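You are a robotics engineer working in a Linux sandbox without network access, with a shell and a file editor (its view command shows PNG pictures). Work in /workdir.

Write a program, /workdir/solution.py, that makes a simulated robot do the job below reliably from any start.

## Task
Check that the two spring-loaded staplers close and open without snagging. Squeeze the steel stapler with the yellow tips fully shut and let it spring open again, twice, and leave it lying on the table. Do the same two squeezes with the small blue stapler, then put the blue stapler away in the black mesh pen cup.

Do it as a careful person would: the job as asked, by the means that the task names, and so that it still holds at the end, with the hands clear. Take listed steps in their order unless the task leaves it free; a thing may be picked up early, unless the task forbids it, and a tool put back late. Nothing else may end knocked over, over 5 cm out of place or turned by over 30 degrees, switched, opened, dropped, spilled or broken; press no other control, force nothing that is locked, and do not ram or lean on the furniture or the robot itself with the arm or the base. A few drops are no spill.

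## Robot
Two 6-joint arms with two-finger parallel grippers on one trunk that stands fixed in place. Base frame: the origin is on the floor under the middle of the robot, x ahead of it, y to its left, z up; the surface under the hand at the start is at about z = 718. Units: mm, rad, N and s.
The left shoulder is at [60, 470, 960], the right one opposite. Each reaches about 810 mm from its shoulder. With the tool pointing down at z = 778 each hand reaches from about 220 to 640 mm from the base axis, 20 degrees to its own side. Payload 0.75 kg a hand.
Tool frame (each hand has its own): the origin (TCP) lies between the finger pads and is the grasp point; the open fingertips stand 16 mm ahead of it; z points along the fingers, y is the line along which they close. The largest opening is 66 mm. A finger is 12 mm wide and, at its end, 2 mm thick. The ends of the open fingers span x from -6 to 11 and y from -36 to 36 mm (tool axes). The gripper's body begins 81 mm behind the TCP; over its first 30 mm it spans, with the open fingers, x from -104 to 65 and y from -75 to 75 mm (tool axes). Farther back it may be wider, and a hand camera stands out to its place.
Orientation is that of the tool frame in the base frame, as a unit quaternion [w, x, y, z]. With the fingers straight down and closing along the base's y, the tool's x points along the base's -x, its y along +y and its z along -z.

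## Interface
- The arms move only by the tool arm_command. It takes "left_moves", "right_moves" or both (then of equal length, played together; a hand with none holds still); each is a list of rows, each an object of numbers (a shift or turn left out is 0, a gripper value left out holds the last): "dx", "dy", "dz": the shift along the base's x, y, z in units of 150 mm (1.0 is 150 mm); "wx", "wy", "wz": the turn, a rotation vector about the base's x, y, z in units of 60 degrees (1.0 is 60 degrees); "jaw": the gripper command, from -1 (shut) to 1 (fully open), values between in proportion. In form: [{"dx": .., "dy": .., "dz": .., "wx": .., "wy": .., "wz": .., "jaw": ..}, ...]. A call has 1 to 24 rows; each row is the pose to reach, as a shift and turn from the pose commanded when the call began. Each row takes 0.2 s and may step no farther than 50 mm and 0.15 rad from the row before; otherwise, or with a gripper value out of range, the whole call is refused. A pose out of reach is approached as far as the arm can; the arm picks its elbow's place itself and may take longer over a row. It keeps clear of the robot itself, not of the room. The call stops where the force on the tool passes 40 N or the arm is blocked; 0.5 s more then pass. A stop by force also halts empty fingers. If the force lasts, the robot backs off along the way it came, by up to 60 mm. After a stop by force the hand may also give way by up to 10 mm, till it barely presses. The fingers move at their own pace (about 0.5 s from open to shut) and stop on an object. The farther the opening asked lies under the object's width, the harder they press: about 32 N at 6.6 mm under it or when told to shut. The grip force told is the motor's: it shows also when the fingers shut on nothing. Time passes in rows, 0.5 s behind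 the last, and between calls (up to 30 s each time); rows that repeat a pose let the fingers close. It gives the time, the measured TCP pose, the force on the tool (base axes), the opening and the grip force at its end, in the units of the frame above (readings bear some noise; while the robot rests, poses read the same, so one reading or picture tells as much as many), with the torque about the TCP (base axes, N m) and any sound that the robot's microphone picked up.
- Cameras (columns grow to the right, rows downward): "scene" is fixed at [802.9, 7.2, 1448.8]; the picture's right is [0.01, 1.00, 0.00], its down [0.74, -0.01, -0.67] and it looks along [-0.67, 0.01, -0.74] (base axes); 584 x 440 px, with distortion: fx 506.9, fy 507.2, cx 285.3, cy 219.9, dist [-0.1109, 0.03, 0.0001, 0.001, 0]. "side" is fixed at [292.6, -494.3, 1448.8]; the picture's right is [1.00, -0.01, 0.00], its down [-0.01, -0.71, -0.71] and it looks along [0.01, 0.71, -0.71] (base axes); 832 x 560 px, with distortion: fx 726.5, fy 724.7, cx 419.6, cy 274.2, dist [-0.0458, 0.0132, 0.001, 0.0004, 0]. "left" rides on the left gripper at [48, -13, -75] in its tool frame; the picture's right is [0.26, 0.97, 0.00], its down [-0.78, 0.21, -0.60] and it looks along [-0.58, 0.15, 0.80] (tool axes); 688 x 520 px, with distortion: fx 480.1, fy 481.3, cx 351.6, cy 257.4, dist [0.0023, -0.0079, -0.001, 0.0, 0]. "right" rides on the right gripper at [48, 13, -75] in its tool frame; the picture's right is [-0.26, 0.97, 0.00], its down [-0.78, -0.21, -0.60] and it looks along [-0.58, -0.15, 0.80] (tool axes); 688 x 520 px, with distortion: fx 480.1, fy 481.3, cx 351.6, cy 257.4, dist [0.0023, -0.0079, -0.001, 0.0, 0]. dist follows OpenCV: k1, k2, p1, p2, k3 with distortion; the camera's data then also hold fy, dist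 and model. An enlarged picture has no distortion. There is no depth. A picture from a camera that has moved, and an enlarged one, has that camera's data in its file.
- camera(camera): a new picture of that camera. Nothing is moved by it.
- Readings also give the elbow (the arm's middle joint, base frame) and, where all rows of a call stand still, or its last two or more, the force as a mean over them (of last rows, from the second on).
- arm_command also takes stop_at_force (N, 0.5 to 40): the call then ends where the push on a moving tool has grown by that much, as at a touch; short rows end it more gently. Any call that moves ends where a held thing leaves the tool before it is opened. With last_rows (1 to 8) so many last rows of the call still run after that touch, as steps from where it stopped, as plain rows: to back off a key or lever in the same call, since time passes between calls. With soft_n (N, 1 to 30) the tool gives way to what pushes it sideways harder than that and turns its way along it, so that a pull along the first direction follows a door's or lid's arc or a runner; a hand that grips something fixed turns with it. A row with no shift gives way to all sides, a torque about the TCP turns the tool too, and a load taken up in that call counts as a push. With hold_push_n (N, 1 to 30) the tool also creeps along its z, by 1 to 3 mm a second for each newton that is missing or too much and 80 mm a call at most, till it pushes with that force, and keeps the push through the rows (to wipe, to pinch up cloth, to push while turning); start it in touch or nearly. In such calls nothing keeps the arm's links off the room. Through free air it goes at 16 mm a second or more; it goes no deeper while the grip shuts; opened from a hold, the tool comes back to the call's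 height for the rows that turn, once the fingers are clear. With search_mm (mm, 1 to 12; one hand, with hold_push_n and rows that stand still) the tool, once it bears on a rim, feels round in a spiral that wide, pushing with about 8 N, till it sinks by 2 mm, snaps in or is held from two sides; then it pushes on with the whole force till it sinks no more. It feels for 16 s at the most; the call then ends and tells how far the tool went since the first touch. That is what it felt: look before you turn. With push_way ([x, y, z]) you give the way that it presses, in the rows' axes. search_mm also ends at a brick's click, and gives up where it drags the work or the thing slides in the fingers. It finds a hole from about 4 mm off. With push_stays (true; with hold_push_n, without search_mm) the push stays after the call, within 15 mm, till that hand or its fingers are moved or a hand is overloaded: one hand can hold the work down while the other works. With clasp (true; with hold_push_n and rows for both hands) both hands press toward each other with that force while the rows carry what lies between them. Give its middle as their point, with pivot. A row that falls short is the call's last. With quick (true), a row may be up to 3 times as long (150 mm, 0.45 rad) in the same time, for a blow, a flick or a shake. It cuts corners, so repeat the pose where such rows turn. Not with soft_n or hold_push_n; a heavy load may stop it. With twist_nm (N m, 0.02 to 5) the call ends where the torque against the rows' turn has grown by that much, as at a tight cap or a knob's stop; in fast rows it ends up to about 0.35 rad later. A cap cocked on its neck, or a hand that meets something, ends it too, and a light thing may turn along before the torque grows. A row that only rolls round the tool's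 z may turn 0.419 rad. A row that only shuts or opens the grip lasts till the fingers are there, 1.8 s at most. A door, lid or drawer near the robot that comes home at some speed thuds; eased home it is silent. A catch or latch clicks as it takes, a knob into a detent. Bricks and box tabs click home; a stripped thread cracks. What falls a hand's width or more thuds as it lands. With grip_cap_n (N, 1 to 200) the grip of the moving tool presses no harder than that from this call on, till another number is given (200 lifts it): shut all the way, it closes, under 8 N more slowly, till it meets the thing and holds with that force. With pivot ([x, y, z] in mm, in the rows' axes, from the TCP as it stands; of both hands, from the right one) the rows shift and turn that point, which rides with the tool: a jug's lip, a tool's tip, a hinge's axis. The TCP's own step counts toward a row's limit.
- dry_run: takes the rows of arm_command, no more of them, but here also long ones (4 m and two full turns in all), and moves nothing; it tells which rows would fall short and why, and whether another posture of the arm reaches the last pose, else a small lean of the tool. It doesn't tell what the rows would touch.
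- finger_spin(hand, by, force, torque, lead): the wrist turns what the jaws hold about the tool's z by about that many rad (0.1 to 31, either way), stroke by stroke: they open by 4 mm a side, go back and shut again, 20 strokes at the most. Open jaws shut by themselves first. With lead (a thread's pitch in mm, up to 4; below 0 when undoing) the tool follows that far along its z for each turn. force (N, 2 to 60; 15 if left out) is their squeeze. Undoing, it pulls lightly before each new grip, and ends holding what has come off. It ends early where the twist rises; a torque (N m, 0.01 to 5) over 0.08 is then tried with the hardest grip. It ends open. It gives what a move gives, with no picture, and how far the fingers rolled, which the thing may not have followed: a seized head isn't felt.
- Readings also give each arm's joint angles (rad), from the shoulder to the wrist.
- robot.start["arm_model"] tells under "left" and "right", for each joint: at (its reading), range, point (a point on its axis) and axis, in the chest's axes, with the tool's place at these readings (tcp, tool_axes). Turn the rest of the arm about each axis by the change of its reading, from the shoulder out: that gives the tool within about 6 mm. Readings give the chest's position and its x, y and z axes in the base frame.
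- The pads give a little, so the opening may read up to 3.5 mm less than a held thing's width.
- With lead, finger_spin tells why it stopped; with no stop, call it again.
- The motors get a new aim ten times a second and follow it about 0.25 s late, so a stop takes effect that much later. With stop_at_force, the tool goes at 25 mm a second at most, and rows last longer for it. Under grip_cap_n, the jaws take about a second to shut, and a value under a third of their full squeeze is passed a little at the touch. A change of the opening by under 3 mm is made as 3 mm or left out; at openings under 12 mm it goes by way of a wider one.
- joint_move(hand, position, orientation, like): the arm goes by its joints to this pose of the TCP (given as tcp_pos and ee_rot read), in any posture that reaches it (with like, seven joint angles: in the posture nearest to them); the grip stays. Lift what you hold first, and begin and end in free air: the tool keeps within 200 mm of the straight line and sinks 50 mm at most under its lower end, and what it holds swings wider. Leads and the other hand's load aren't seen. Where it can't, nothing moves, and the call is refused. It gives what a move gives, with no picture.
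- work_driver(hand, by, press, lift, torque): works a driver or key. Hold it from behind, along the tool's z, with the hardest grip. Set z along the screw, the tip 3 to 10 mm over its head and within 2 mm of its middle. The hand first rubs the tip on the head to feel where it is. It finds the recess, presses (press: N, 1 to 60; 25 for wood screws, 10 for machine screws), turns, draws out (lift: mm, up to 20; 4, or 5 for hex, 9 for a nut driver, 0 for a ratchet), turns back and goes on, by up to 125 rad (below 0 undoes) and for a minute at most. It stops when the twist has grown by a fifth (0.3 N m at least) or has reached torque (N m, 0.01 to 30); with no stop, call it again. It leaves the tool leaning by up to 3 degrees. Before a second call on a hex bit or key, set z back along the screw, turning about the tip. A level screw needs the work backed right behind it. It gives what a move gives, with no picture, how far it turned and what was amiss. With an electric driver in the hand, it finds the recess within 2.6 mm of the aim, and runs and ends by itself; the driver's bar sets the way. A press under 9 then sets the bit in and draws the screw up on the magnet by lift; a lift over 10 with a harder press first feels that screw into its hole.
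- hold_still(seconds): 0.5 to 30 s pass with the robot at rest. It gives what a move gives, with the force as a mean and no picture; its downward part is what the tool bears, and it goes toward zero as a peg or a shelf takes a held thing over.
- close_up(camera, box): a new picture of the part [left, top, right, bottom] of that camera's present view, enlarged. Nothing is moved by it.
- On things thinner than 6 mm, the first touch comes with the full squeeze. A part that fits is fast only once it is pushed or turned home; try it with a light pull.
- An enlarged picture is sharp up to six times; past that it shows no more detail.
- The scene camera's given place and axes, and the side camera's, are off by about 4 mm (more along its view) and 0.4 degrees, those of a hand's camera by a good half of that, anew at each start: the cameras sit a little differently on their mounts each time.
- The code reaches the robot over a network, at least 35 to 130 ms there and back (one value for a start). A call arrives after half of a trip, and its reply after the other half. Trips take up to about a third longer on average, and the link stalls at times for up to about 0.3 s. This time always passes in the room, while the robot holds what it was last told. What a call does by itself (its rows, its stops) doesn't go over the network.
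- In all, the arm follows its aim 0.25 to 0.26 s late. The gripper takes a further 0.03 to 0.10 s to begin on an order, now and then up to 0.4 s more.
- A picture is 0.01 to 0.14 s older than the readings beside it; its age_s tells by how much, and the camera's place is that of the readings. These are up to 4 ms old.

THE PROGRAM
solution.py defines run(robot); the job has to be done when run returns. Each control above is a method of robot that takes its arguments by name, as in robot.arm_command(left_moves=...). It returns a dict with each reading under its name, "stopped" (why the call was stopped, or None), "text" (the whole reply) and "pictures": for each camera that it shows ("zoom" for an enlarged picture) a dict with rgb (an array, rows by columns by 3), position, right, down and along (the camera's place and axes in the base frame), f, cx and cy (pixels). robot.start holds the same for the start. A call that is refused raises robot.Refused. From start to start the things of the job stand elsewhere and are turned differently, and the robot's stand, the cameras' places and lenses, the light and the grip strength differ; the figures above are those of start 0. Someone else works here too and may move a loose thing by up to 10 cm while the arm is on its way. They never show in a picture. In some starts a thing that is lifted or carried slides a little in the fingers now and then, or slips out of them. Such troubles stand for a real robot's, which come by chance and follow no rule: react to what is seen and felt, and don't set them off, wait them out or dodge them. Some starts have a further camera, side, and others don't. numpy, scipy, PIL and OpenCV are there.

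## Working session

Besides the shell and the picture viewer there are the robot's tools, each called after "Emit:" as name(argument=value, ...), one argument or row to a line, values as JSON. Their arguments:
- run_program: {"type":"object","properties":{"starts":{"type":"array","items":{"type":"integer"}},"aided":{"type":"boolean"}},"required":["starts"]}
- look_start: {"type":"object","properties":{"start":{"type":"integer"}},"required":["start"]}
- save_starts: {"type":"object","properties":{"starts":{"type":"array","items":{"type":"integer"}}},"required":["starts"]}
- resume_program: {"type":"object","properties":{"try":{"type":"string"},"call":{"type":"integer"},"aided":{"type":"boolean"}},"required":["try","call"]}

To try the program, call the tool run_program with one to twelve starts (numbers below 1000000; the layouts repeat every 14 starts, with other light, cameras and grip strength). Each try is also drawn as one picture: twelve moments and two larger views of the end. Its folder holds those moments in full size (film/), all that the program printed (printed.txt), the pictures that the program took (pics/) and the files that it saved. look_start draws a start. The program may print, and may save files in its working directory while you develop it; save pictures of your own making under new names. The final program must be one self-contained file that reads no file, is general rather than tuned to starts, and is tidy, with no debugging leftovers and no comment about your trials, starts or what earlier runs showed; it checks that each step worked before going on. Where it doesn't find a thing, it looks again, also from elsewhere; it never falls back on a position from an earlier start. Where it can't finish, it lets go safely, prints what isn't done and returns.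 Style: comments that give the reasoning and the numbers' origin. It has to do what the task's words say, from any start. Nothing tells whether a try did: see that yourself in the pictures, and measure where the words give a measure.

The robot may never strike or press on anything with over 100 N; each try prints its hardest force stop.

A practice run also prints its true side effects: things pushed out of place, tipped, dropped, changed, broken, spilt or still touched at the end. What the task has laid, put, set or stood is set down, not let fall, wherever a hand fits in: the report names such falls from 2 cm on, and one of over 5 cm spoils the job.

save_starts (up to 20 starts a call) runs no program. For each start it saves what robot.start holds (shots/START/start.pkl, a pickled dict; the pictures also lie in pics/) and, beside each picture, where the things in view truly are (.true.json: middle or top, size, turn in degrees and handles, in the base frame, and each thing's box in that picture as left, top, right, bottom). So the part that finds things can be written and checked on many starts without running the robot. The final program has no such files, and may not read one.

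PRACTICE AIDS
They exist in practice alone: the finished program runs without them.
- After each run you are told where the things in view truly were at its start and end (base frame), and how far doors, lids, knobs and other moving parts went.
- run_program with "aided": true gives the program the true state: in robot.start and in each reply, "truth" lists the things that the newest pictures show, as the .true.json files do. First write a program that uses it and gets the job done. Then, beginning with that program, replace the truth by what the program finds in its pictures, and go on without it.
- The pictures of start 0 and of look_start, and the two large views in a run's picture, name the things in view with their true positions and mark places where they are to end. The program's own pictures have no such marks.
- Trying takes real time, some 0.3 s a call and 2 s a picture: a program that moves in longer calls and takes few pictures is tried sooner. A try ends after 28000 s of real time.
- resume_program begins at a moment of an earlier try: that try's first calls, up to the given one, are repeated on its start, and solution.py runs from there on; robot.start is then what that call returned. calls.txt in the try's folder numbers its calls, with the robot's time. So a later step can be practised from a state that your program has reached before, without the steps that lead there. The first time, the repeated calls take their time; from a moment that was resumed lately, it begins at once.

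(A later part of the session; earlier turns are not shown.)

```bash
cd /workdir && cat src/30_view.py src/40_stapler.py
```

```text
# --------------------------------------------------------------------------
# Pictures, and their registration on the table's grain
# --------------------------------------------------------------------------

# A finger's outline, measured in enlarged pictures of the hand. Per line:
# tool z, x from and to, and y of the inner and outer face beyond half the
# opening. The inner faces lean back, so the fingers grip with their tips.
FINGER = np.array([[16, -4, 9, 0, 2], [-6, -11, 14, 2.5, 12], [-32, -20, 20, 5.5, 24],
                   [-44, -25, 30, 7, 27], [-70, -25, 30, 8, 28]], float)


def finger_corners(sections, opening, side):
    return np.array([[x, side * (opening / 2 + y), z]
                     for z, x0, x1, y0, y1 in sections
                     for x in (x0, x1) for y in (y0, y1)])


def sample(image, pixels):
    """Image values at an array of (column, row); 0 outside the image."""
    flat = np.asarray(pixels, np.float32).reshape(-1, pixels.shape[-2], 2)
    values = cv2.remap(image, flat, None, cv2.INTER_LINEAR)
    return values.reshape(pixels.shape[:-1] + image.shape[2:])


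def blur(image, sigma):
    return cv2.GaussianBlur(np.asarray(image, np.float32), (0, 0), sigma)


def fill_hull(image, pixels, value):
    hull = cv2.convexHull(np.clip(pixels * 16, -1e6, 1e6).round().astype(np.int32))
    cv2.fillConvexPoly(image, hull, value, shift=4)


class View:
    """A picture without lens distortion, and the pose of its camera."""

    def __init__(self, picture, arm=None):
        self.lens = np.array([[picture["f"], 0, picture["cx"]],
                              [0, picture.get("fy", picture["f"]), picture["cy"]],
                              [0, 0, 1]], float)
        self.rgb = np.ascontiguousarray(picture["rgb"], np.uint8)
        if "dist" in picture:
            self.rgb = cv2.undistort(self.rgb, self.lens,
                                     np.array(picture["dist"], float))
        # The logarithm makes contrasts independent of the light's strength.
        self.shade = np.log(self.rgb.mean(2, dtype=np.float32) + 5)
        self.pos = np.array(picture["position"], float)
        axes = np.array([picture["right"], picture["down"], picture["along"]], float)
        self.rot = Rotation.from_matrix(axes.T).as_matrix()
        self.told = self.pos, self.rot
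        # Stated doubt of the told pose, as (mm, rad).
        self.doubt = (4.0, 0.06) if arm else (5.0, 0.007)
        # 1 where the picture shows the room and not the camera's own fingers.
        self.clear = np.zeros(self.shade.shape, np.float32)
        self.clear[2:-2, 2:-2] = 1
        if arm:
            tcp, tool = arm.told
            self.joints = arm.joints
            self.mount = (self.pos - tcp) @ tool, tool.T @ self.rot
            for side, k in itertools.product((-1, 1), range(len(FINGER) - 1)):
                corners = finger_corners(FINGER[k:k + 2], arm.width, side)
                # Grown by 3.5 mm for the doubt of the camera's mount.
                corners = (corners[:, None] + 3.5 * np.r_[np.eye(3), -np.eye(3)])
                corners = tcp + corners.reshape(-1, 3) @ tool.T
                fill_hull(self.clear, self.project(corners), 0)
            self.pos, self.rot = arm.camera_pose(self)

    def project(self, points):
        v = (points - self.pos) @ (self.rot @ self.lens.T)
        return v[..., :2] / np.maximum(v[..., 2:], 1.0)

    def rays(self, pixels):
        v = np.concatenate([pixels, np.ones_like(pixels[..., :1])], -1)
        return v @ (self.rot @ np.linalg.inv(self.lens)).T

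    def at_height(self, pixels, z):
        rays = self.rays(np.asarray(pixels, float))
        return self.pos + rays * (z - self.pos[2]) / np.minimum(rays[..., 2:], -1e-3)

    def pixels_per_mm(self, point):
        return self.lens[0, 0] / max((point - self.pos) @ self.rot[:, 2], 30.0)

    @property
    def error(self):
        """Pose minus told pose: shift and turn, in units of their doubts."""
        return np.r_[(self.pos - self.told[0]) / self.doubt[0],
                     turn_vector(self.rot @ self.told[1].T) / self.doubt[1]]

    @error.setter
    def error(self, value):
        self.pos = self.told[0] + value[:3] * self.doubt[0]
        self.rot = turn(value[3:] * self.doubt[1]) @ self.told[1]


# The part of the table that the arms can work on (x and y, from and to).
AREA = np.array([[160.0, -480.0], [840.0, 480.0]])


def grid(cell, z, area=AREA):
    x, y = np.meshgrid(*(np.arange(*span, cell) for span in area.T), indexing="ij")
    return np.stack([x, y, np.full_like(x, z)], -1)


class Table:
    """The table top and a map of its grain.

    A hand's camera truly looks 2 to 6 degrees from where it is read, which is
    centimetres on the table. Matching each picture to the map gives its true
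    pose, and with it that of the fingers, in the frame the things are found in.
    """

    COARSE, FINE = 2.0, 1.0  # mm a map cell; the veins are 1 to 2 mm wide

    def __init__(self):
        self.z = 718.0  # the stated rough height, until adjust() measures it
        self.maps = {}

    def grain(self, view, cell):
        """The view's grain seen from above at unit contrast, and its weight."""
        points = grid(cell, self.z)
        pixels = view.project(points)
        # Smooth near views down to the map's resolution before sampling.
        fineness = view.lens[0, 0] * cell / (1.3 * (view.pos[2] - self.z))
        shade = sample(blur(view.shade, max(0.3, 0.4 * fineness)), pixels)
        seen = cv2.erode(np.float32(sample(view.clear, pixels) > 0.99), None)
        detail = (blur(shade * seen, 1.0) / (blur(seen, 1.0) + 1e-6)
                  - blur(shade * seen, 4.0) / (blur(seen, 4.0) + 1e-6)) * seen
        detail /= np.sqrt(blur(detail * detail, 5.0) + 2e-5)
        rays = view.pos - points
        steepness = rays[..., 2] / np.linalg.norm(rays, axis=-1)
        return detail, np.float32(seen * steepness ** 2)

    def add(self, view):
        for cell in (self.COARSE, self.FINE):
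            detail, weight = self.grain(view, cell)
            total, weights = self.maps.get(cell, (0, 0))
            self.maps[cell] = total + detail * weight, weights + weight

    def matches(self, grain, other, cell, reach, most):
        """Table points of patches of one grain, and where the other shows them."""
        (detail, weight), (reference, known) = grain, other
        half, reach = 12, int(reach / cell)
        usable = cv2.blur(np.float32((weight > 0) & (known > 0)), (25, 25),
                          borderType=cv2.BORDER_CONSTANT) > 0.97
        stride = max(8, int(np.sqrt(usable.sum() / most)))
        reference = np.pad(reference, reach)
        pairs = []
        for i, j in np.argwhere(usable[::stride, ::stride]) * stride:
            window = reference[i - half:i + half + 2 * reach + 1,
                               j - half:j + half + 2 * reach + 1]
            patch = detail[i - half:i + half + 1, j - half:j + half + 1]
            score = cv2.matchTemplate(window, patch, cv2.TM_CCOEFF_NORMED)
            _, best, _, (v, u) = cv2.minMaxLoc(score)
            if best > 0.5 and 0 < u < 2 * reach and 0 < v < 2 * reach:
                # A parabola through the peak gives the fraction of a cell.
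                low = np.array([score[u - 1, v], score[u, v - 1]])
                high = np.array([score[u + 1, v], score[u, v + 1]])
                part = 0.5 * (high - low) / (2 * best - low - high + 1e-6)
                pairs.append([(i, j), part + (i + u - reach, j + v - reach)])
        pairs = AREA[0] + cell * np.reshape(pairs, (-1, 2, 2))
        return np.insert(pairs, 2, self.z, axis=2).transpose(1, 0, 2)

    def register(self, view):
        """Correct the view's pose by the map. False leaves it as it was."""
        first = view.error
        # 6 degrees on a slanting ray shift it by a fifth of the camera's height.
        wide = min(0.2 * (view.pos[2] - self.z) + 10, 70)
        for cell, reach, slack in ((self.COARSE, wide, 3.0), (self.FINE, 8, 1.2)):
            total, weights = self.maps[cell]
            here, there = self.matches(self.grain(view, cell),
                                       (total / (weights + 1e-6), weights),
                                       cell, reach, 250)
            agree = np.zeros(len(here), bool)
            if len(here) >= 10:
                agree = cv2.findHomography(here[:, :2], there[:, :2],
                                           cv2.RANSAC, slack)[1].ravel() > 0
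            # Any 4 patches fit a homography; 10 don't by chance.
            found = agree.sum() >= 10
            if found:
                pixels, there = view.project(here[agree]), there[agree]

                def misfit(error):
                    view.error = error
                    # Patches match to about 0.3 mm.
                    off = (view.at_height(pixels, self.z) - there)[:, :2] / 0.3
                    return np.r_[soften(off).ravel(), error]

                fit(misfit, view.error)
                found = np.abs(view.error).max() < 5
                view.dbg = (len(here), int(agree.sum()), round(float(np.median(np.linalg.norm(view.at_height(pixels, self.z) - there, axis=1))), 2))  #DBG
            if not found:
                view.error = first
        return found

    def link(self, views):
        """Grow the map from one view; from the next, if most don't join it."""
        for first in views:
            self.maps, linked = {}, [first]
            self.add(first)
            for view in views * 2:  # twice, as a later view may bridge a gap
                if view not in linked and self.register(view):
                    self.add(view)
                    linked.append(view)
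            if len(linked) > len(views) / 2:
                return linked
        self.maps = {}
        raise Trouble("the pictures of the table don't match each other")

    def adjust(self, views):
        """Build the map from first views; fit their poses and the table's height."""
        linked = self.link(views)
        grains = [self.grain(view, self.FINE) for view in linked]
        ties = []
        for a, b in itertools.combinations(range(len(linked)), 2):
            here, there = self.matches(grains[a], grains[b], self.FINE, 4, 120)
            if len(here) >= 10:
                ties.append((linked[a], linked[a].project(here),
                             linked[b], linked[b].project(there)))
        rough = self.z

        def misfit(x):
            self.z = rough + 10 * x[0]  # the stand's height varies by 1 cm
            for view, error in zip(linked, x[1:].reshape(-1, 6)):
                view.error = error
            # Measured against the cameras' height, so that shrinking the
            # whole scene gains nothing; patches match to 1/1000 of it.
            height = np.mean([view.pos[2] for view in linked]) - self.z
            return np.concatenate([x] + [
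                soften((a.at_height(u, self.z) - b.at_height(v, self.z))[:, :2]
                       * 1000 / height).ravel() for a, u, b, v in ties])

        first = np.concatenate([[0]] + [view.error for view in linked])
        fit(misfit, first, max_nfev=15)
        self.maps = {}
        for view in linked:
            self.add(view)
        return linked


# --------------------------------------------------------------------------
# The staplers
# --------------------------------------------------------------------------

# The staplers' parts when shut, at nominal size, measured in close pictures.
# x runs from the middle to the nose, z up from the sole. Per line: x from and
# to, half width, z from and to, bevel, whether it is on the hinged arm, and
# whether it has the stapler's colour. Later lines cover earlier ones.
STEEL_PARTS = np.array([[-46.0, 30.0, 7.5, 0.0, 1.5, 0, 0, 0],  # sole
                        [28.3, 46.0, 8.9, 0.0, 5.3, 1, 0, 1],  # lower tip
                        [20.0, 38.8, 4.7, 5.0, 6.7, 0, 0, 0],  # anvil
                        [-40.0, 37.6, 4.1, 7.0, 15.0, 0, 1, 0],  # magazine
                        [-46.0, -27.0, 8.5, 0.0, 21.0, 0, 0, 0],  # hinge cheeks
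                        [-45.0, 21.7, 7.1, 13.0, 21.0, 0, 1, 0],  # cover
                        [21.8, 44.9, 8.7, 15.3, 22.6, 1, 1, 1]])  # cap
BLUE_PARTS = np.array([[-29.8, 14.6, 9.7, 0.0, 5.5, 0, 0, 1],
                       [12.4, 29.5, 9.9, 0.0, 5.0, 1, 0, 1],
                       [10.0, 23.5, 4.1, 5.0, 7.3, 0, 0, 0],
                       [-10.5, 19.7, 5.4, 5.2, 15.0, 0, 1, 0],
                       [-30.2, -11.6, 9.9, 0.0, 20.9, 0, 0, 1],
                       [-29.7, 10.9, 8.7, 14.9, 21.5, 0, 1, 1],
                       [6.7, 29.5, 10.5, 15.4, 22.7, 1, 1, 1]])
HINGE = np.array([6.0, 0.0, 15.0])  # from the rear end of the sole
SPRUNG = np.radians(13.0)  # the hinged arm's slope at rest; shut, it is level
# A stapler lies on its sole. After a fall it may lie on either side or on its
# back, or stand on its rear end or on its two tips.
LIES = [np.eye(3), about_x(np.pi / 2), about_x(-np.pi / 2), about_x(np.pi) @ about_y(SPRUNG),
        about_y(-np.pi / 2), about_y((np.pi + SPRUNG) / 2)]


def box_points(low, high, bevel=0.0):
    """The corners of a box, each cut off by the bevel."""
    signs = np.array(list(itertools.product((-1, 1), repeat=3)))[:, None]
    low, high = np.array(low, float), np.array(high, float)
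    points = (high + low) / 2 + signs * ((high - low) / 2 - bevel * (1 - np.eye(3)))
    return points.reshape(-1, 3)


class Stapler:
    """A stapler's model, fitted to the outlines of its coloured parts."""

    PATCH = 96  # pixels of 1 mm: the coloured parts with room around them
    MATCH = 0.6  # outlines overlap by 0.75 or more where the model fits
    # The fit's units for x, y, yaw; scale, gape; roll, pitch, lift. Each moves
    # an outline by about 2 mm, which is the width of its blurred edge.
    UNITS = np.array([2.0, 2.0, 0.1, 0.06, 0.05, 0.1, 0.1, 2.0])
    PLACE, SHAPE, TILT = 3, 5, 8  # how many of them a fit may change

    def __init__(self, name, parts, lacks, table):
        self.name, self.table = name, table
        self.lacks = lacks  # the one of R, G, B that its colour is short of
        self.parts = parts
        self.hinge = HINGE + [parts[0, 0], 0, 0]
        self.boxes = np.array([box_points([x0, -y, z0], [x1, y, z1], bevel)
                               for x0, x1, y, z0, z1, bevel in parts[:, :6]])
        self.hinged, self.coloured = parts[:, 6] > 0, parts[:, 7] > 0
        self.size = 1.0, 0.07  # scale and its doubt; sizes vary by some percent
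        self.squeezes = 0
        self.handled = False  # once it was in the hand, it may lie on any face

    def put(self, state, lie):
        """Lay the model down with the middle of its coloured parts over x, y."""
        self.state, self.lie = np.array(state, float), lie
        x, y, self.yaw, self.scale, self.gape, roll, pitch, lift = state
        self.rot = about_z(self.yaw) @ turn([roll, pitch, 0]) @ LIES[lie]
        swung = (self.boxes - self.hinge) @ about_y(-self.gape).T + self.hinge
        points = np.where(self.hinged[:, None, None], swung, self.boxes)
        points = self.scale * points @ self.rot.T
        self.origin = np.array([x, y, self.table.z + lift - points[..., 2].min()])
        self.origin[:2] -= points[self.coloured].mean((0, 1))[:2]
        self.points = points + self.origin
        self.middle = self.points[self.coloured].mean((0, 1))

    def point(self, local, gape=0.0):
        """Where a point of the model lies; one on the hinged arm, at this gape."""
        swung = about_y(-gape) @ (local - self.hinge) + self.hinge
        return self.origin + self.scale * self.rot @ swung

    def spot(self, gape):
        """Where a thumb would press: on the cap, 10 mm behind its nose."""
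        return self.point([self.parts[-1, 1] - 10, 0, self.parts[-1, 4]], gape)

    def distance(self, points):
        """From the box round the stapler."""
        local, own = points @ self.rot, self.points.reshape(-1, 3) @ self.rot
        return np.linalg.norm(local - np.clip(local, own.min(0), own.max(0)), axis=-1)

    def tint(self, view):
        """How purely each pixel has the stapler's colour: its parts give 0.35
        to 0.8, the table's glare and off-white things mostly under 0.25."""
        rgb = blur(view.rgb, 0.7)
        green, other = rgb[..., 1], rgb[..., 2 - self.lacks]
        # The 20 keeps the noise of black pixels from counting as colour.
        return (view.clear * (np.minimum(green, other) - rgb[..., self.lacks])
                / (np.maximum(green, other) + 20))

    def patch(self, view, point):
        """Round a point, where the view shows the colour and where it can tell."""
        zoom = 1 / view.pixels_per_mm(point)
        shift = self.PATCH / 2 - zoom * view.project(point)
        tint, clear, pale = (
            cv2.warpAffine(image, np.c_[zoom * np.eye(2), shift], (self.PATCH,) * 2)
            for image in (blur(self.tint(view), max(0.3, 0.4 / zoom)), view.clear,
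                          view.rgb[..., self.lacks]))
        tint -= max(np.median(tint), 0)  # glare tints the table all round
        # The outline lies where the tint has fallen to about half of its peak.
        peak = max(np.sort(tint, None)[-100], 0.3)
        shown = np.clip((tint / peak - 0.35) / 0.35, 0, 1)
        # Pale pixels may be a highlight on the stapler, or a bottle before it.
        return view, zoom, shift, shown, (clear > 0.99) & ((pale < 150) | (shown > 0.9))

    def draw(self, view, zoom, shift):
        """The model's coloured parts as such a patch would show them."""
        image = np.zeros((4 * self.PATCH,) * 2, np.uint8)  # for quarter pixels
        pixels = 4 * (zoom * view.project(self.points) + shift) + 1.5
        from_above = (view.pos - self.middle) @ self.rot[:, 2] > 0
        for k in range(len(pixels))[::1 if from_above else -1]:
            fill_hull(image, pixels[k], 255 if self.coloured[k] else 0)
        return np.float32(cv2.resize(image, (self.PATCH,) * 2,
                                     interpolation=cv2.INTER_AREA)) / 255

    def settle(self, patches, count, keep_yaw=False):
        """Fit the first count numbers of the model's state to the patches.
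        Returns how far the outlines overlap, from 0 to 1."""
        first = self.state
        width = 3 if count == self.PLACE else 1  # a wide blur pulls from farther off

        def misfit(change):
            self.put(first + np.pad(change, (0, self.TILT - count)) * self.UNITS, self.lie)
            # Outlines are off by some tenths of a mm all round, which costs
            # as much as a residual of 2; what is known already is weighed alike.
            known = [2 * (self.scale - self.size[0]) / self.size[1],
                     2 * keep_yaw * (self.yaw - first[2]) / 0.04,
                     2 * (self.gape - SPRUNG) / 0.1]
            return np.concatenate([known] + [
                blur((self.draw(*where) - shown) * told, width)[::2, ::2].ravel()
                for *where, shown, told in patches])

        fit(misfit, np.zeros(count), 0.14 * width, max_nfev=count + 4, ftol=0.01)
        both, either = 0, 20  # the 20 mm2 make an empty patch a mismatch
        for *where, shown, told in patches:
            drawn = self.draw(*where)
            # What lies over 10 mm from the outline is some other thing.
            shown = shown * cv2.dilate(drawn, np.ones((21, 21)))
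            both += np.minimum(drawn, shown)[told].sum()
            either += np.maximum(drawn, shown)[told].sum()
        return both / either

    def sighted(self, views, heights):
        """Where most views show the colour, and how many of them do."""
        points = np.array([grid(4.0, self.table.z + height) for height in heights])
        tints = np.array([sample(blur(self.tint(view), 1.5), view.project(points))
                          for view in views])
        # Smoothed over 8 mm, so that the middle of a large patch wins.
        votes = ndimage.gaussian_filter(np.clip((tints - 0.18) / 0.25, 0, 1), (0, 0, 2, 2))
        votes = votes.reshape(len(views), -1)
        best = votes.sum(0).argmax()
        return points.reshape(-1, 3)[best], np.sum(votes[:, best] > 0.1)

    def patches(self, views, point):
        """The seven sharpest and least hidden patches round a point."""
        patches = [self.patch(view, point) for view in views]
        # The stapler's smallest face has 150 mm2.
        patches = [patch for patch in patches if patch[3][24:-24, 24:-24].sum() > 150]
        return sorted(patches, key=lambda patch: patch[1] / patch[4].mean())[:7]

    def best_of(self, guesses, patches, count, most):
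        """Fit from each guess; keep the best, and return the best few."""
        fits = []
        for _, state, lie in guesses:
            self.put(state, lie)
            fits.append((self.settle(patches, count), self.state, lie))
        fits.sort(key=lambda found: -found[0])
        self.put(*fits[0][1:])
        return fits[:most]

    def find(self, views):
        """Search the whole table, by views from several places. True if found."""
        # At these heights lie the blue stapler's body and the steel one's cap.
        place, _ = self.sighted(views, (15, 35))
        patches = self.patches(views, place)
        if not patches:
            return False
        lies = range(len(LIES) if self.handled else 1)
        fits = [(0, [*place[:2], yaw, self.size[0], SPRUNG, 0, 0, 0], lie)
                for lie in lies for yaw in np.arange(8) * np.pi / 4]
        fits = self.best_of(fits, patches[:5], self.PLACE, 3 + len(lies))
        patches = self.patches(views, self.middle) or patches
        fits = self.best_of(fits, patches, self.SHAPE, 6)
        best = fits[0]
        if self.handled:
            # It may lean or lie on something. Three more numbers always fit a
            # little better, so they have to gain 3 %.
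            tilted = self.best_of(fits, patches, self.TILT, 1)[0]
            best = tilted if tilted[0] > best[0] + 0.03 else best
            fits.append(tilted)  #DBG
        self.put(*best[1:])
        self.dbg = len(patches), [(round(float(o), 2), round(np.degrees(s[2])), l) for o, s, l in fits]  #DBG
        found = best[0] > self.MATCH and abs(self.scale - 1) < 0.2
        if found:
            self.size = self.scale, 0.02
        return found
```

```bash
cd /workdir && cat src/45_cup.py src/50_room.py
```

```text
# --------------------------------------------------------------------------
# The pen cup
# --------------------------------------------------------------------------

class Cup:
    """The mesh cup. Its wall hardly shows, but its wire rim and its dark
    bottom do; seen from above at their heights, both are circles."""

    RIM, BOTTOM, HEIGHT = 40.0, 42.0, 95.5  # nominal radii and height

    def __init__(self, table):
        self.name, self.table = "pen cup", table
        self.rim = self.scale = None  # the middle of the rim, and the size

    def distance(self, points):
        """From the cup, taken as solid."""
        out = np.linalg.norm((points - self.rim)[..., :2], axis=-1) - self.scale * self.BOTTOM
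        return np.hypot(np.maximum(out, 0), np.maximum(points[..., 2] - self.rim[2], 0))

    @staticmethod
    def circles(views, points, cell, radius, order):
        """How well the views' edges follow a circle round each of the points,
        from -1 to 1. Order 1 asks for a dark inside, order 2 for any edge."""
        edges, weights = 0, 0
        for view in views:
            pixels = view.project(points)
            fineness = view.lens[0, 0] * cell / (1.3 * (view.pos[2] - points[0, 0, 2]))
            shade = blur(sample(blur(view.shade, max(0.3, 0.4 * fineness)), pixels), 0.8)
            seen = cv2.erode(np.float32(sample(view.clear, pixels) > 0.99), None, iterations=3)
            dx, dy = np.gradient(shade / cell)
            # Only the direction counts, once an edge beats the grain's 2 % a mm.
            edges = edges + seen * ((dx + 1j * dy) / np.sqrt(dx * dx + dy * dy + 4e-4)) ** order
            weights = weights + seen
        span = cell * np.arange(-int(radius / cell) - 4, int(radius / cell) + 5)
        offsets = span[:, None] + 1j * span
        ring = np.exp(-0.5 * ((np.abs(offsets) - radius) / 1.5) ** 2)
        ring /= ring.sum()
        outward = ring * np.exp(1j * order * np.angle(offsets))
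        score = (cv2.filter2D(edges.real, -1, outward.real)
                 + cv2.filter2D(edges.imag, -1, outward.imag))
        # Half a view is added, so that a short arc in one view can't win.
        return score / (cv2.filter2D(weights, -1, ring) + 0.5)

    def best_place(self, views, area, cell, scales):
        found = []
        for scale in scales:
            rim = grid(cell, self.table.z + scale * self.HEIGHT, area)
            rims = self.circles(views, rim, cell, scale * self.RIM, 2)
            bottoms = self.circles(views, grid(cell, self.table.z + 3, area), cell,
                                   scale * self.BOTTOM, 1)
            score = np.sqrt(np.maximum(rims, 0) * np.maximum(bottoms, 0))
            best = np.unravel_index(score.argmax(), score.shape)
            found.append((score[best], rim[best], scale))
        return max(found, key=lambda f: f[0])

    def find(self, views):
        """Search the whole table; the size is kept once known. True if found."""
        known = self.scale is not None
        # Sizes vary by some percent; the rim's image stays sharp over 4 %.
        scales = [self.scale] if known else np.arange(0.88, 1.17, 0.04)
        _, rim, scale = self.best_place(views, AREA, 2.0, scales)
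        scales = [scale] if known else scale + 0.01 * np.arange(-3, 4)
        score, rim, scale = self.best_place(views, rim[:2] + [[-70], [70]], 1.0, scales)
        # The cup scores 0.35 to 0.7, chance arcs and the white cup under 0.3.
        if score > 0.33:
            self.rim, self.scale = rim, scale
        self.dbg = round(float(score), 2)  #DBG
        return bool(score > 0.33)


# --------------------------------------------------------------------------
# Free space
# --------------------------------------------------------------------------

def lattice(corners, spacing):
    """Points that fill the solid between eight corners."""
    points = np.reshape(corners, (2, 2, 2, 3))
    for _ in range(3):
        count = 2 + int(np.abs(points[1] - points[0]).max() / spacing)
        points = np.linspace(points[0], points[1], count, axis=2)
    return points.reshape(-1, 3)


@functools.lru_cache(maxsize=None)
def finger_points(opening):
    return np.concatenate([lattice(finger_corners(FINGER[k:k + 2], opening, side), 9)
                           for side in (-1, 1) for k in range(len(FINGER) - 1)])


# The hand behind its fingers, in tool axes, as stated and as pictures show
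# it: the fingers' rail, the camera, the bracket opposite, motor and wrist.
BODY = np.concatenate([lattice(box_points(low, high)[::3], 16) for low, high in (
    ([-25, -75, -125], [30, 75, -71]), ([30, -25, -100], [65, 25, -72]),
    ([-110, -25, -135], [-25, 25, -88]), ([-45, -45, -240], [45, 45, -125]))])
BEAM = np.array([172.0, 833.0])  # x and z of the front top edge of the robot's beam


class Room:
    """How far a hand keeps from the things on the table and from the robot."""

    CELL = 4.0
    TALL = 104.0  # the cups and bottles within reach are lower than this

    def __init__(self, views, floor, things):
        self.floor, self.things = floor, things
        heights = self.clutter(views)
        for thing in things:  # known by their models, with 8 mm of blur round them
            heights[thing.distance(grid(self.CELL, floor + 10)) < 8] = 0
        levels = np.arange(0, self.TALL + 60, self.CELL)
        free = levels >= heights[..., None]
        free[0, 0, 0] = False  # the distances need one obstacle at least
        self.field = ndimage.distance_transform_edt(free) * self.CELL

    def clutter(self, views):
        """Height map of all that is brighter or more colourful than the table.
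        Glare is so too, but it lies elsewhere in every view and is outvoted."""
        heights = np.arange(16, self.TALL, 8)
        points = np.array([grid(self.CELL, self.floor + height) for height in heights])
        seen = hits = 0
        for view in views:
            pixels = view.project(points)
            clear = sample(view.clear, pixels) > 0.99
            if clear[0].any():
                rgb = np.log(blur(view.rgb, 1) + 10)
                rgb -= np.median(sample(rgb, pixels[0])[clear[0]], axis=0)
                # The table's own veins stay under these contrasts.
                thing = (rgb.max(2) > 0.5) | (np.ptp(rgb, axis=2) > 0.4)
                seen = seen + clear
                hits = hits + clear * sample(np.float32(thing), pixels)
        solid = (seen >= 3) & (hits >= 0.8 * seen)
        # Real things stand on the table; what floats is a chance crossing of rays.
        solid &= np.cumsum(solid, 0) >= 0.6 * np.cumsum(np.ones(solid.shape), 0)
        return (solid * (heights[:, None, None] + 8)).max(0)

    def distance(self, points, ignore):
        """From each point to the nearest thing but the ignored ones."""
        index = np.round((points - [*AREA[0], self.floor]) / self.CELL).astype(int)
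        gaps = [self.field[tuple(np.clip(index, 0, np.array(self.field.shape) - 1).T)],
                np.linalg.norm(np.maximum(points[:, ::2] - BEAM, 0), axis=1)]
        gaps += [thing.distance(points) for thing in self.things if thing not in ignore]
        return np.min(gaps, 0)

    def clearance(self, pos, rot, opening, ignore=()):
        """The hand's least gap at a pose. Its body is less exactly known, by
        5 mm, and stays 25 mm over the table for flat dark things."""
        fingers, body = pos + finger_points(opening) @ rot.T, pos + BODY @ rot.T
        return min(self.distance(fingers, ignore).min(),
                   self.distance(body, ignore).min() - 5,
                   4 * (body[:, 2].min() - self.floor - 25))
```

Emit:
run_program(
  starts=[0,1,2,3,5,7],
  aided=true,
)

```text
start 0: the program ran to its end; ended at 284 s after 195 calls; force stops 0; side effects: none; picture: runs/026_start0/film.png
truly, at the start (base frame, mm): steel stapler arm middle [370.0, 119.0, 743.0], turned to -0.0 degrees (shut 0.0, open 13.0); small blue stapler arm middle [346.0, -30.0, 739.0], turned to -0.0 degrees (shut 0.0, open 13.0); small blue stapler middle [346.0, -30.0, 728.0], turned -55.0 degrees; black mesh pen cup middle [460.0, -48.0, 766.0], turned -163.0 degrees; steel stapler middle [371.0, 120.0, 728.0], turned -84.0 degrees; white fluted cup middle [466.0, 240.0, 755.0], turned -85.0 degrees; tiny off-white bottle cap middle [515.0, 114.0, 763.0], turned -85.0 degrees; small purple bottle cap middle [451.0, -183.0, 784.0], turned -85.0 degrees; tiny off-white bottle middle [515.0, 114.0, 742.0], turned -85.0 degrees; small purple bottle middle [451.0, -183.0, 753.0], turned -85.0 degrees
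truly, at the end (base frame, mm): steel stapler arm middle [371.0, 117.0, 743.0], turned to -0.0 degrees (shut 0.0, open 13.0); small blue stapler arm middle [452.0, -41.0, 752.0], turned to -0.0 degrees (shut 0.0, open 13.0); small blue stapler middle [458.0, -50.0, 752.0], turned -52.0 degrees; black mesh pen cup middle [460.0, -48.0, 766.0], turned -163.0 degrees; small purple bottle cap middle [451.0, -183.0, 784.0], turned -85.0 degrees; white fluted cup middle [466.0, 240.0, 755.0], turned -85.0 degrees; small purple bottle middle [451.0, -183.0, 753.0], turned -85.0 degrees; steel stapler middle [371.0, 117.0, 728.0], turned -84.0 degrees; tiny off-white bottle cap middle [515.0, 114.0, 763.0], turned -85.0 degrees; kettle base middle [581.0, -332.0, 732.0], turned -85.0 degrees; teaspoon middle [505.0, -509.0, 725.0], turned -79.0 degrees; tiny off-white bottle middle [515.0, 114.0, 742.0], turned -85.0 degrees
truly, parts that move: steel stapler arm turns from 0 (shut) to 13 (open) degrees: -0 at the start, -0 to 13 on the way, -0 at the end; small blue stapler arm turns from 0 (shut) to 13 (open) degrees: -0 at the start, -0 to 13 on the way, -0 at the end; kettle lid turns from 0 (shut) to 85 (open) degrees: -0 at the start, -0 to -0 on the way, -0 at the end; kettle switch turns from 0 (shut) to 12 (open) degrees: -0 at the start, -0 to -0 on the way, -0 at the end
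The steel stapler shut and sprang open twice without snagging.
Done: squeezing the steel stapler twice.
The blue stapler shut and sprang open twice without snagging.
Done: squeezing the blue stapler twice.
Done: putting the blue stapler in the pen cup.

start 1: the program ran to its end; ended at 445 s after 265 calls; force stops 0; side effects: none; picture: runs/026_start1/film.png
truly, at the start (base frame, mm): steel stapler arm middle [431.0, 138.0, 736.0], turned to -0.0 degrees (shut 0.0, open 13.0); small blue stapler arm middle [533.0, -109.0, 732.0], turned to -0.0 degrees (shut 0.0, open 13.0); small blue stapler middle [533.0, -109.0, 722.0], turned -146.0 degrees; black mesh pen cup middle [629.0, -66.0, 758.0], turned 15.0 degrees; steel stapler middle [431.0, 138.0, 722.0], turned -85.0 degrees; white fluted cup middle [526.0, 260.0, 750.0], turned -85.0 degrees; tiny off-white bottle cap middle [710.0, 145.0, 754.0], turned -85.0 degrees
truly, at the end (base frame, mm): steel stapler arm middle [434.0, 136.0, 736.0], turned to -0.0 degrees (shut 0.0, open 13.0); small blue stapler arm middle [596.0, -102.0, 722.0], turned to -0.0 degrees (shut 0.0, open 13.0); small blue stapler middle [594.0, -112.0, 722.0], turned 173.0 degrees; black mesh pen cup middle [629.0, -66.0, 758.0], turned 15.0 degrees; white fluted cup middle [526.0, 260.0, 750.0], turned -85.0 degrees; steel stapler middle [434.0, 136.0, 722.0], turned -85.0 degrees; teaspoon middle [562.0, -489.0, 719.0], turned -79.0 degrees; kettle base middle [639.0, -312.0, 726.0], turned -85.0 degrees; small purple bottle cap middle [644.0, -151.0, 775.0], turned -85.0 degrees; small purple bottle middle [644.0, -151.0, 745.0], turned -85.0 degrees
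truly, parts that move: steel stapler arm turns from 0 (shut) to 13 (open) degrees: -0 at the start, -0 to 13 on the way, -0 at the end; small blue stapler arm turns from 0 (shut) to 13 (open) degrees: -0 at the start, -0 to 13 on the way, -0 at the end; kettle lid turns from 0 (shut) to 85 (open) degrees: -0 at the start, -0 to -0 on the way, -0 at the end
The steel stapler shut and sprang open twice without snagging.
Done: squeezing the steel stapler twice.
The blue stapler shut and sprang open twice without snagging.
Done: squeezing the blue stapler twice.
Trouble: stopped in row 6 (right hand): the held thing left the tool; the commanded pose is now the measured one.
Trouble: stopped in row 6 (right hand): the held thing left the tool; the commanded pose is now the measured one.
Trouble: no arm has the reach and the room to take the blue stapler to the cup.
Trouble: no arm has the reach and the room to take the blue stapler to the cup.
Trouble: no arm has the reach and the room to take the blue stapler to the cup.
Not done: putting the blue stapler in the pen cup.

start 2: the program ran to its end; ended at 306 s after 205 calls; force stops 0; side effects: none; picture: runs/026_start2/film.png
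truly, at the start (base frame, mm): steel stapler arm middle [442.0, 63.0, 742.0], turned to -0.0 degrees (shut 0.0, open 13.0); small blue stapler arm middle [352.0, -209.0, 738.0], turned to -0.0 degrees (shut 0.0, open 13.0); small blue stapler middle [353.0, -209.0, 727.0], turned 26.0 degrees; black mesh pen cup middle [501.0, -122.0, 767.0], turned 100.0 degrees; small purple bottle cap middle [415.0, -242.0, 779.0], turned -97.0 degrees; steel stapler middle [442.0, 63.0, 727.0], turned -97.0 degrees; tiny off-white bottle cap middle [540.0, 35.0, 758.0], turned -97.0 degrees; small purple bottle middle [415.0, -242.0, 749.0], turned -97.0 degrees; tiny off-white bottle middle [540.0, 35.0, 739.0], turned -97.0 degrees; white fluted cup middle [560.0, 164.0, 753.0], turned -97.0 degrees
truly, at the end (base frame, mm): steel stapler arm middle [445.0, 58.0, 742.0], turned to -0.0 degrees (shut 0.0, open 13.0); small blue stapler arm middle [502.0, -120.0, 742.0], turned to -0.0 degrees (shut 0.0, open 13.0); small blue stapler middle [502.0, -120.0, 731.0], turned -178.0 degrees; black mesh pen cup middle [507.0, -120.0, 767.0], turned 101.0 degrees; small purple bottle cap middle [415.0, -242.0, 779.0], turned -97.0 degrees; small purple bottle middle [415.0, -242.0, 749.0], turned -97.0 degrees; kettle base middle [555.0, -420.0, 729.0], turned -97.0 degrees; white fluted cup middle [560.0, 164.0, 753.0], turned -97.0 degrees; teaspoon middle [443.0, -577.0, 723.0], turned -91.0 degrees; steel stapler middle [446.0, 58.0, 727.0], turned -96.0 degrees; tiny off-white bottle cap middle [540.0, 35.0, 758.0], turned -97.0 degrees; tiny off-white bottle middle [540.0, 35.0, 739.0], turned -97.0 degrees
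truly, parts that move: steel stapler arm turns from 0 (shut) to 13 (open) degrees: -0 at the start, -0 to 13 on the way, -0 at the end; small blue stapler arm turns from 0 (shut) to 13 (open) degrees: -0 at the start, -0 to 13 on the way, -0 at the end; kettle lid turns from 0 (shut) to 85 (open) degrees: -0 at the start, -0 to -0 on the way, -0 at the end; kettle switch turns from 0 (shut) to 12 (open) degrees: -0 at the start, -0 to -0 on the way, -0 at the end
The steel stapler shut and sprang open twice without snagging.
Done: squeezing the steel stapler twice.
The blue stapler shut and sprang open twice without snagging.
Done: squeezing the blue stapler twice.
Done: putting the blue stapler in the pen cup.

start 3: the program ran to its end; ended at 281 s after 193 calls; force stops 0; side effects: none; picture: runs/026_start3/film.png
truly, at the start (base frame, mm): steel stapler arm middle [371.0, 118.0, 749.0], turned to -0.0 degrees (shut 0.0, open 13.0); small blue stapler arm middle [330.0, -47.0, 745.0], turned to -0.0 degrees (shut 0.0, open 13.0); small blue stapler middle [330.0, -47.0, 734.0], turned 61.0 degrees; black mesh pen cup middle [546.0, -45.0, 772.0], turned -64.0 degrees; steel stapler middle [372.0, 118.0, 734.0], turned -96.0 degrees; small purple bottle cap middle [536.0, -207.0, 791.0], turned -96.0 degrees; white fluted cup middle [488.0, 221.0, 761.0], turned -96.0 degrees; small purple bottle middle [536.0, -207.0, 759.0], turned -96.0 degrees; kettle base middle [491.0, -363.0, 737.0], turned -96.0 degrees; tiny off-white bottle cap middle [656.0, 72.0, 769.0], turned -96.0 degrees; tiny off-white bottle middle [656.0, 72.0, 748.0], turned -96.0 degrees
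truly, at the end (base frame, mm): steel stapler arm middle [374.0, 116.0, 749.0], turned to -0.0 degrees (shut 0.0, open 13.0); small blue stapler arm middle [545.0, -59.0, 757.0], turned to -0.0 degrees (shut 0.0, open 13.0); small blue stapler middle [550.0, -49.0, 758.0], turned 67.0 degrees; black mesh pen cup middle [547.0, -44.0, 772.0], turned -65.0 degrees; white fluted cup middle [488.0, 221.0, 761.0], turned -96.0 degrees; kettle base middle [491.0, -363.0, 737.0], turned -96.0 degrees; small purple bottle cap middle [536.0, -207.0, 791.0], turned -96.0 degrees; small purple bottle middle [536.0, -207.0, 759.0], turned -96.0 degrees; teaspoon middle [381.0, -522.0, 730.0], turned -90.0 degrees; steel stapler middle [374.0, 116.0, 734.0], turned -97.0 degrees; lid middle [570.0, -658.0, 877.0], turned -111.0 degrees; sponge middle [419.0, -652.0, 740.0]
truly, parts that move: steel stapler arm turns from 0 (shut) to 13 (open) degrees: -0 at the start, -0 to 13 on the way, -0 at the end; small blue stapler arm turns from 0 (shut) to 13 (open) degrees: -0 at the start, -0 to 13 on the way, -0 at the end
The steel stapler shut and sprang open twice without snagging.
Done: squeezing the steel stapler twice.
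The blue stapler shut and sprang open twice without snagging.
Done: squeezing the blue stapler twice.
Done: putting the blue stapler in the pen cup.

start 5: the program ran to its end; ended at 300 s after 207 calls; force stops 0; side effects: none; picture: runs/026_start5/film.png
truly, at the start (base frame, mm): steel stapler arm middle [444.0, 147.0, 750.0], turned to -0.0 degrees (shut 0.0, open 13.0); small blue stapler arm middle [280.0, -93.0, 746.0], turned to -0.0 degrees (shut 0.0, open 13.0); small blue stapler middle [280.0, -93.0, 735.0], turned -97.0 degrees; black mesh pen cup middle [515.0, -34.0, 775.0], turned -37.0 degrees; small purple bottle cap middle [396.0, -158.0, 788.0], turned -91.0 degrees; small purple bottle middle [396.0, -158.0, 758.0], turned -91.0 degrees; tiny off-white bottle cap middle [491.0, 131.0, 767.0], turned -91.0 degrees; steel stapler middle [444.0, 147.0, 735.0], turned -91.0 degrees; tiny off-white bottle middle [491.0, 131.0, 747.0], turned -91.0 degrees; white fluted cup middle [551.0, 260.0, 761.0], turned -91.0 degrees; kettle base middle [606.0, -321.0, 737.0], turned -91.0 degrees
truly, at the end (base frame, mm): steel stapler arm middle [445.0, 148.0, 750.0], turned to -0.0 degrees (shut 0.0, open 13.0); small blue stapler arm middle [510.0, -26.0, 759.0], turned to -0.0 degrees (shut 0.0, open 13.0); small blue stapler middle [518.0, -35.0, 760.0], turned -49.0 degrees; black mesh pen cup middle [515.0, -34.0, 775.0], turned -37.0 degrees; small purple bottle cap middle [396.0, -158.0, 788.0], turned -91.0 degrees; small purple bottle middle [396.0, -158.0, 758.0], turned -91.0 degrees; white fluted cup middle [551.0, 260.0, 761.0], turned -91.0 degrees; tiny off-white bottle cap middle [491.0, 131.0, 767.0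], turned -91.0 degrees; steel stapler middle [446.0, 148.0, 735.0], turned -91.0 degrees; tiny off-white bottle middle [491.0, 131.0, 747.0], turned -91.0 degrees; teaspoon middle [510.0, -490.0, 731.0], turned -85.0 degrees; kettle base middle [606.0, -321.0, 737.0], turned -91.0 degrees
truly, parts that move: steel stapler arm turns from 0 (shut) to 13 (open) degrees: -0 at the start, -0 to 13 on the way, -0 at the end; small blue stapler arm turns from 0 (shut) to 13 (open) degrees: -0 at the start, -0 to 13 on the way, -0 at the end; table stationery drawer slides from 0 (shut) to 280 (open) mm: 0 at the start, 0 to 0 on the way, 0 at the end
The steel stapler shut and sprang open twice without snagging.
Done: squeezing the steel stapler twice.
The blue stapler shut and sprang open twice without snagging.
Done: squeezing the blue stapler twice.
Done: putting the blue stapler in the pen cup.

start 7: the program ran to its end; ended at 295 s after 203 calls; force stops 0; side effects: none; picture: runs/026_start7/film.png
truly, at the start (base frame, mm): steel stapler arm middle [382.0, 115.0, 750.0], turned to -0.0 degrees (shut 0.0, open 13.0); small blue stapler arm middle [275.0, -166.0, 746.0], turned to -0.0 degrees (shut 0.0, open 13.0); small blue stapler middle [275.0, -167.0, 734.0], turned -26.0 degrees; black mesh pen cup middle [595.0, -69.0, 774.0], turned 131.0 degrees; small purple bottle cap middle [445.0, -187.0, 795.0], turned -86.0 degrees; small purple bottle middle [445.0, -187.0, 761.0], turned -86.0 degrees; steel stapler middle [382.0, 115.0, 734.0], turned -86.0 degrees; tiny off-white bottle cap middle [516.0, 108.0, 772.0], turned -86.0 degrees; tiny off-white bottle middle [516.0, 108.0, 750.0], turned -86.0 degrees; white fluted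 cup middle [479.0, 236.0, 761.0], turned -86.0 degrees; kettle base middle [582.0, -339.0, 737.0], turned -86.0 degrees
truly, at the end (base frame, mm): steel stapler arm middle [387.0, 111.0, 750.0], turned to -0.0 degrees (shut 0.0, open 13.0); small blue stapler arm middle [587.0, -52.0, 766.0], turned to -0.0 degrees (shut 0.0, open 13.0); small blue stapler middle [597.0, -53.0, 762.0], turned 49.0 degrees; black mesh pen cup middle [599.0, -62.0, 774.0], turned 131.0 degrees; small purple bottle cap middle [445.0, -187.0, 795.0], turned -86.0 degrees; white fluted cup middle [479.0, 236.0, 761.0], turned -86.0 degrees; small purple bottle middle [445.0, -187.0, 761.0], turned -86.0 degrees; steel stapler middle [387.0, 111.0, 734.0], turned -86.0 degrees; tiny off-white bottle cap middle [516.0, 108.0, 772.0], turned -86.0 degrees; kettle base middle [582.0, -339.0, 737.0], turned -86.0 degrees; teaspoon middle [501.0, -514.0, 731.0], turned -80.0 degrees; tiny off-white bottle middle [516.0, 108.0, 750.0], turned -86.0 degrees
truly, parts that move: steel stapler arm turns from 0 (shut) to 13 (open) degrees: -0 at the start, -0 to 13 on the way, -0 at the end; small blue stapler arm turns from 0 (shut) to 13 (open) degrees: -0 at the start, -0 to 13 on the way, -0 at the end; kettle lid turns from 0 (shut) to 85 (open) degrees: -0 at the start, -0 to -0 on the way, -0 at the end; kettle switch turns from 0 (shut) to 12 (open) degrees: -0 at the start, -0 to -0 on the way, -0 at the end
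The steel stapler shut and sprang open twice without snagging.
Done: squeezing the steel stapler twice.
The blue stapler shut and sprang open twice without snagging.
Done: squeezing the blue stapler twice.
Done: putting the blue stapler in the pen cup.
```

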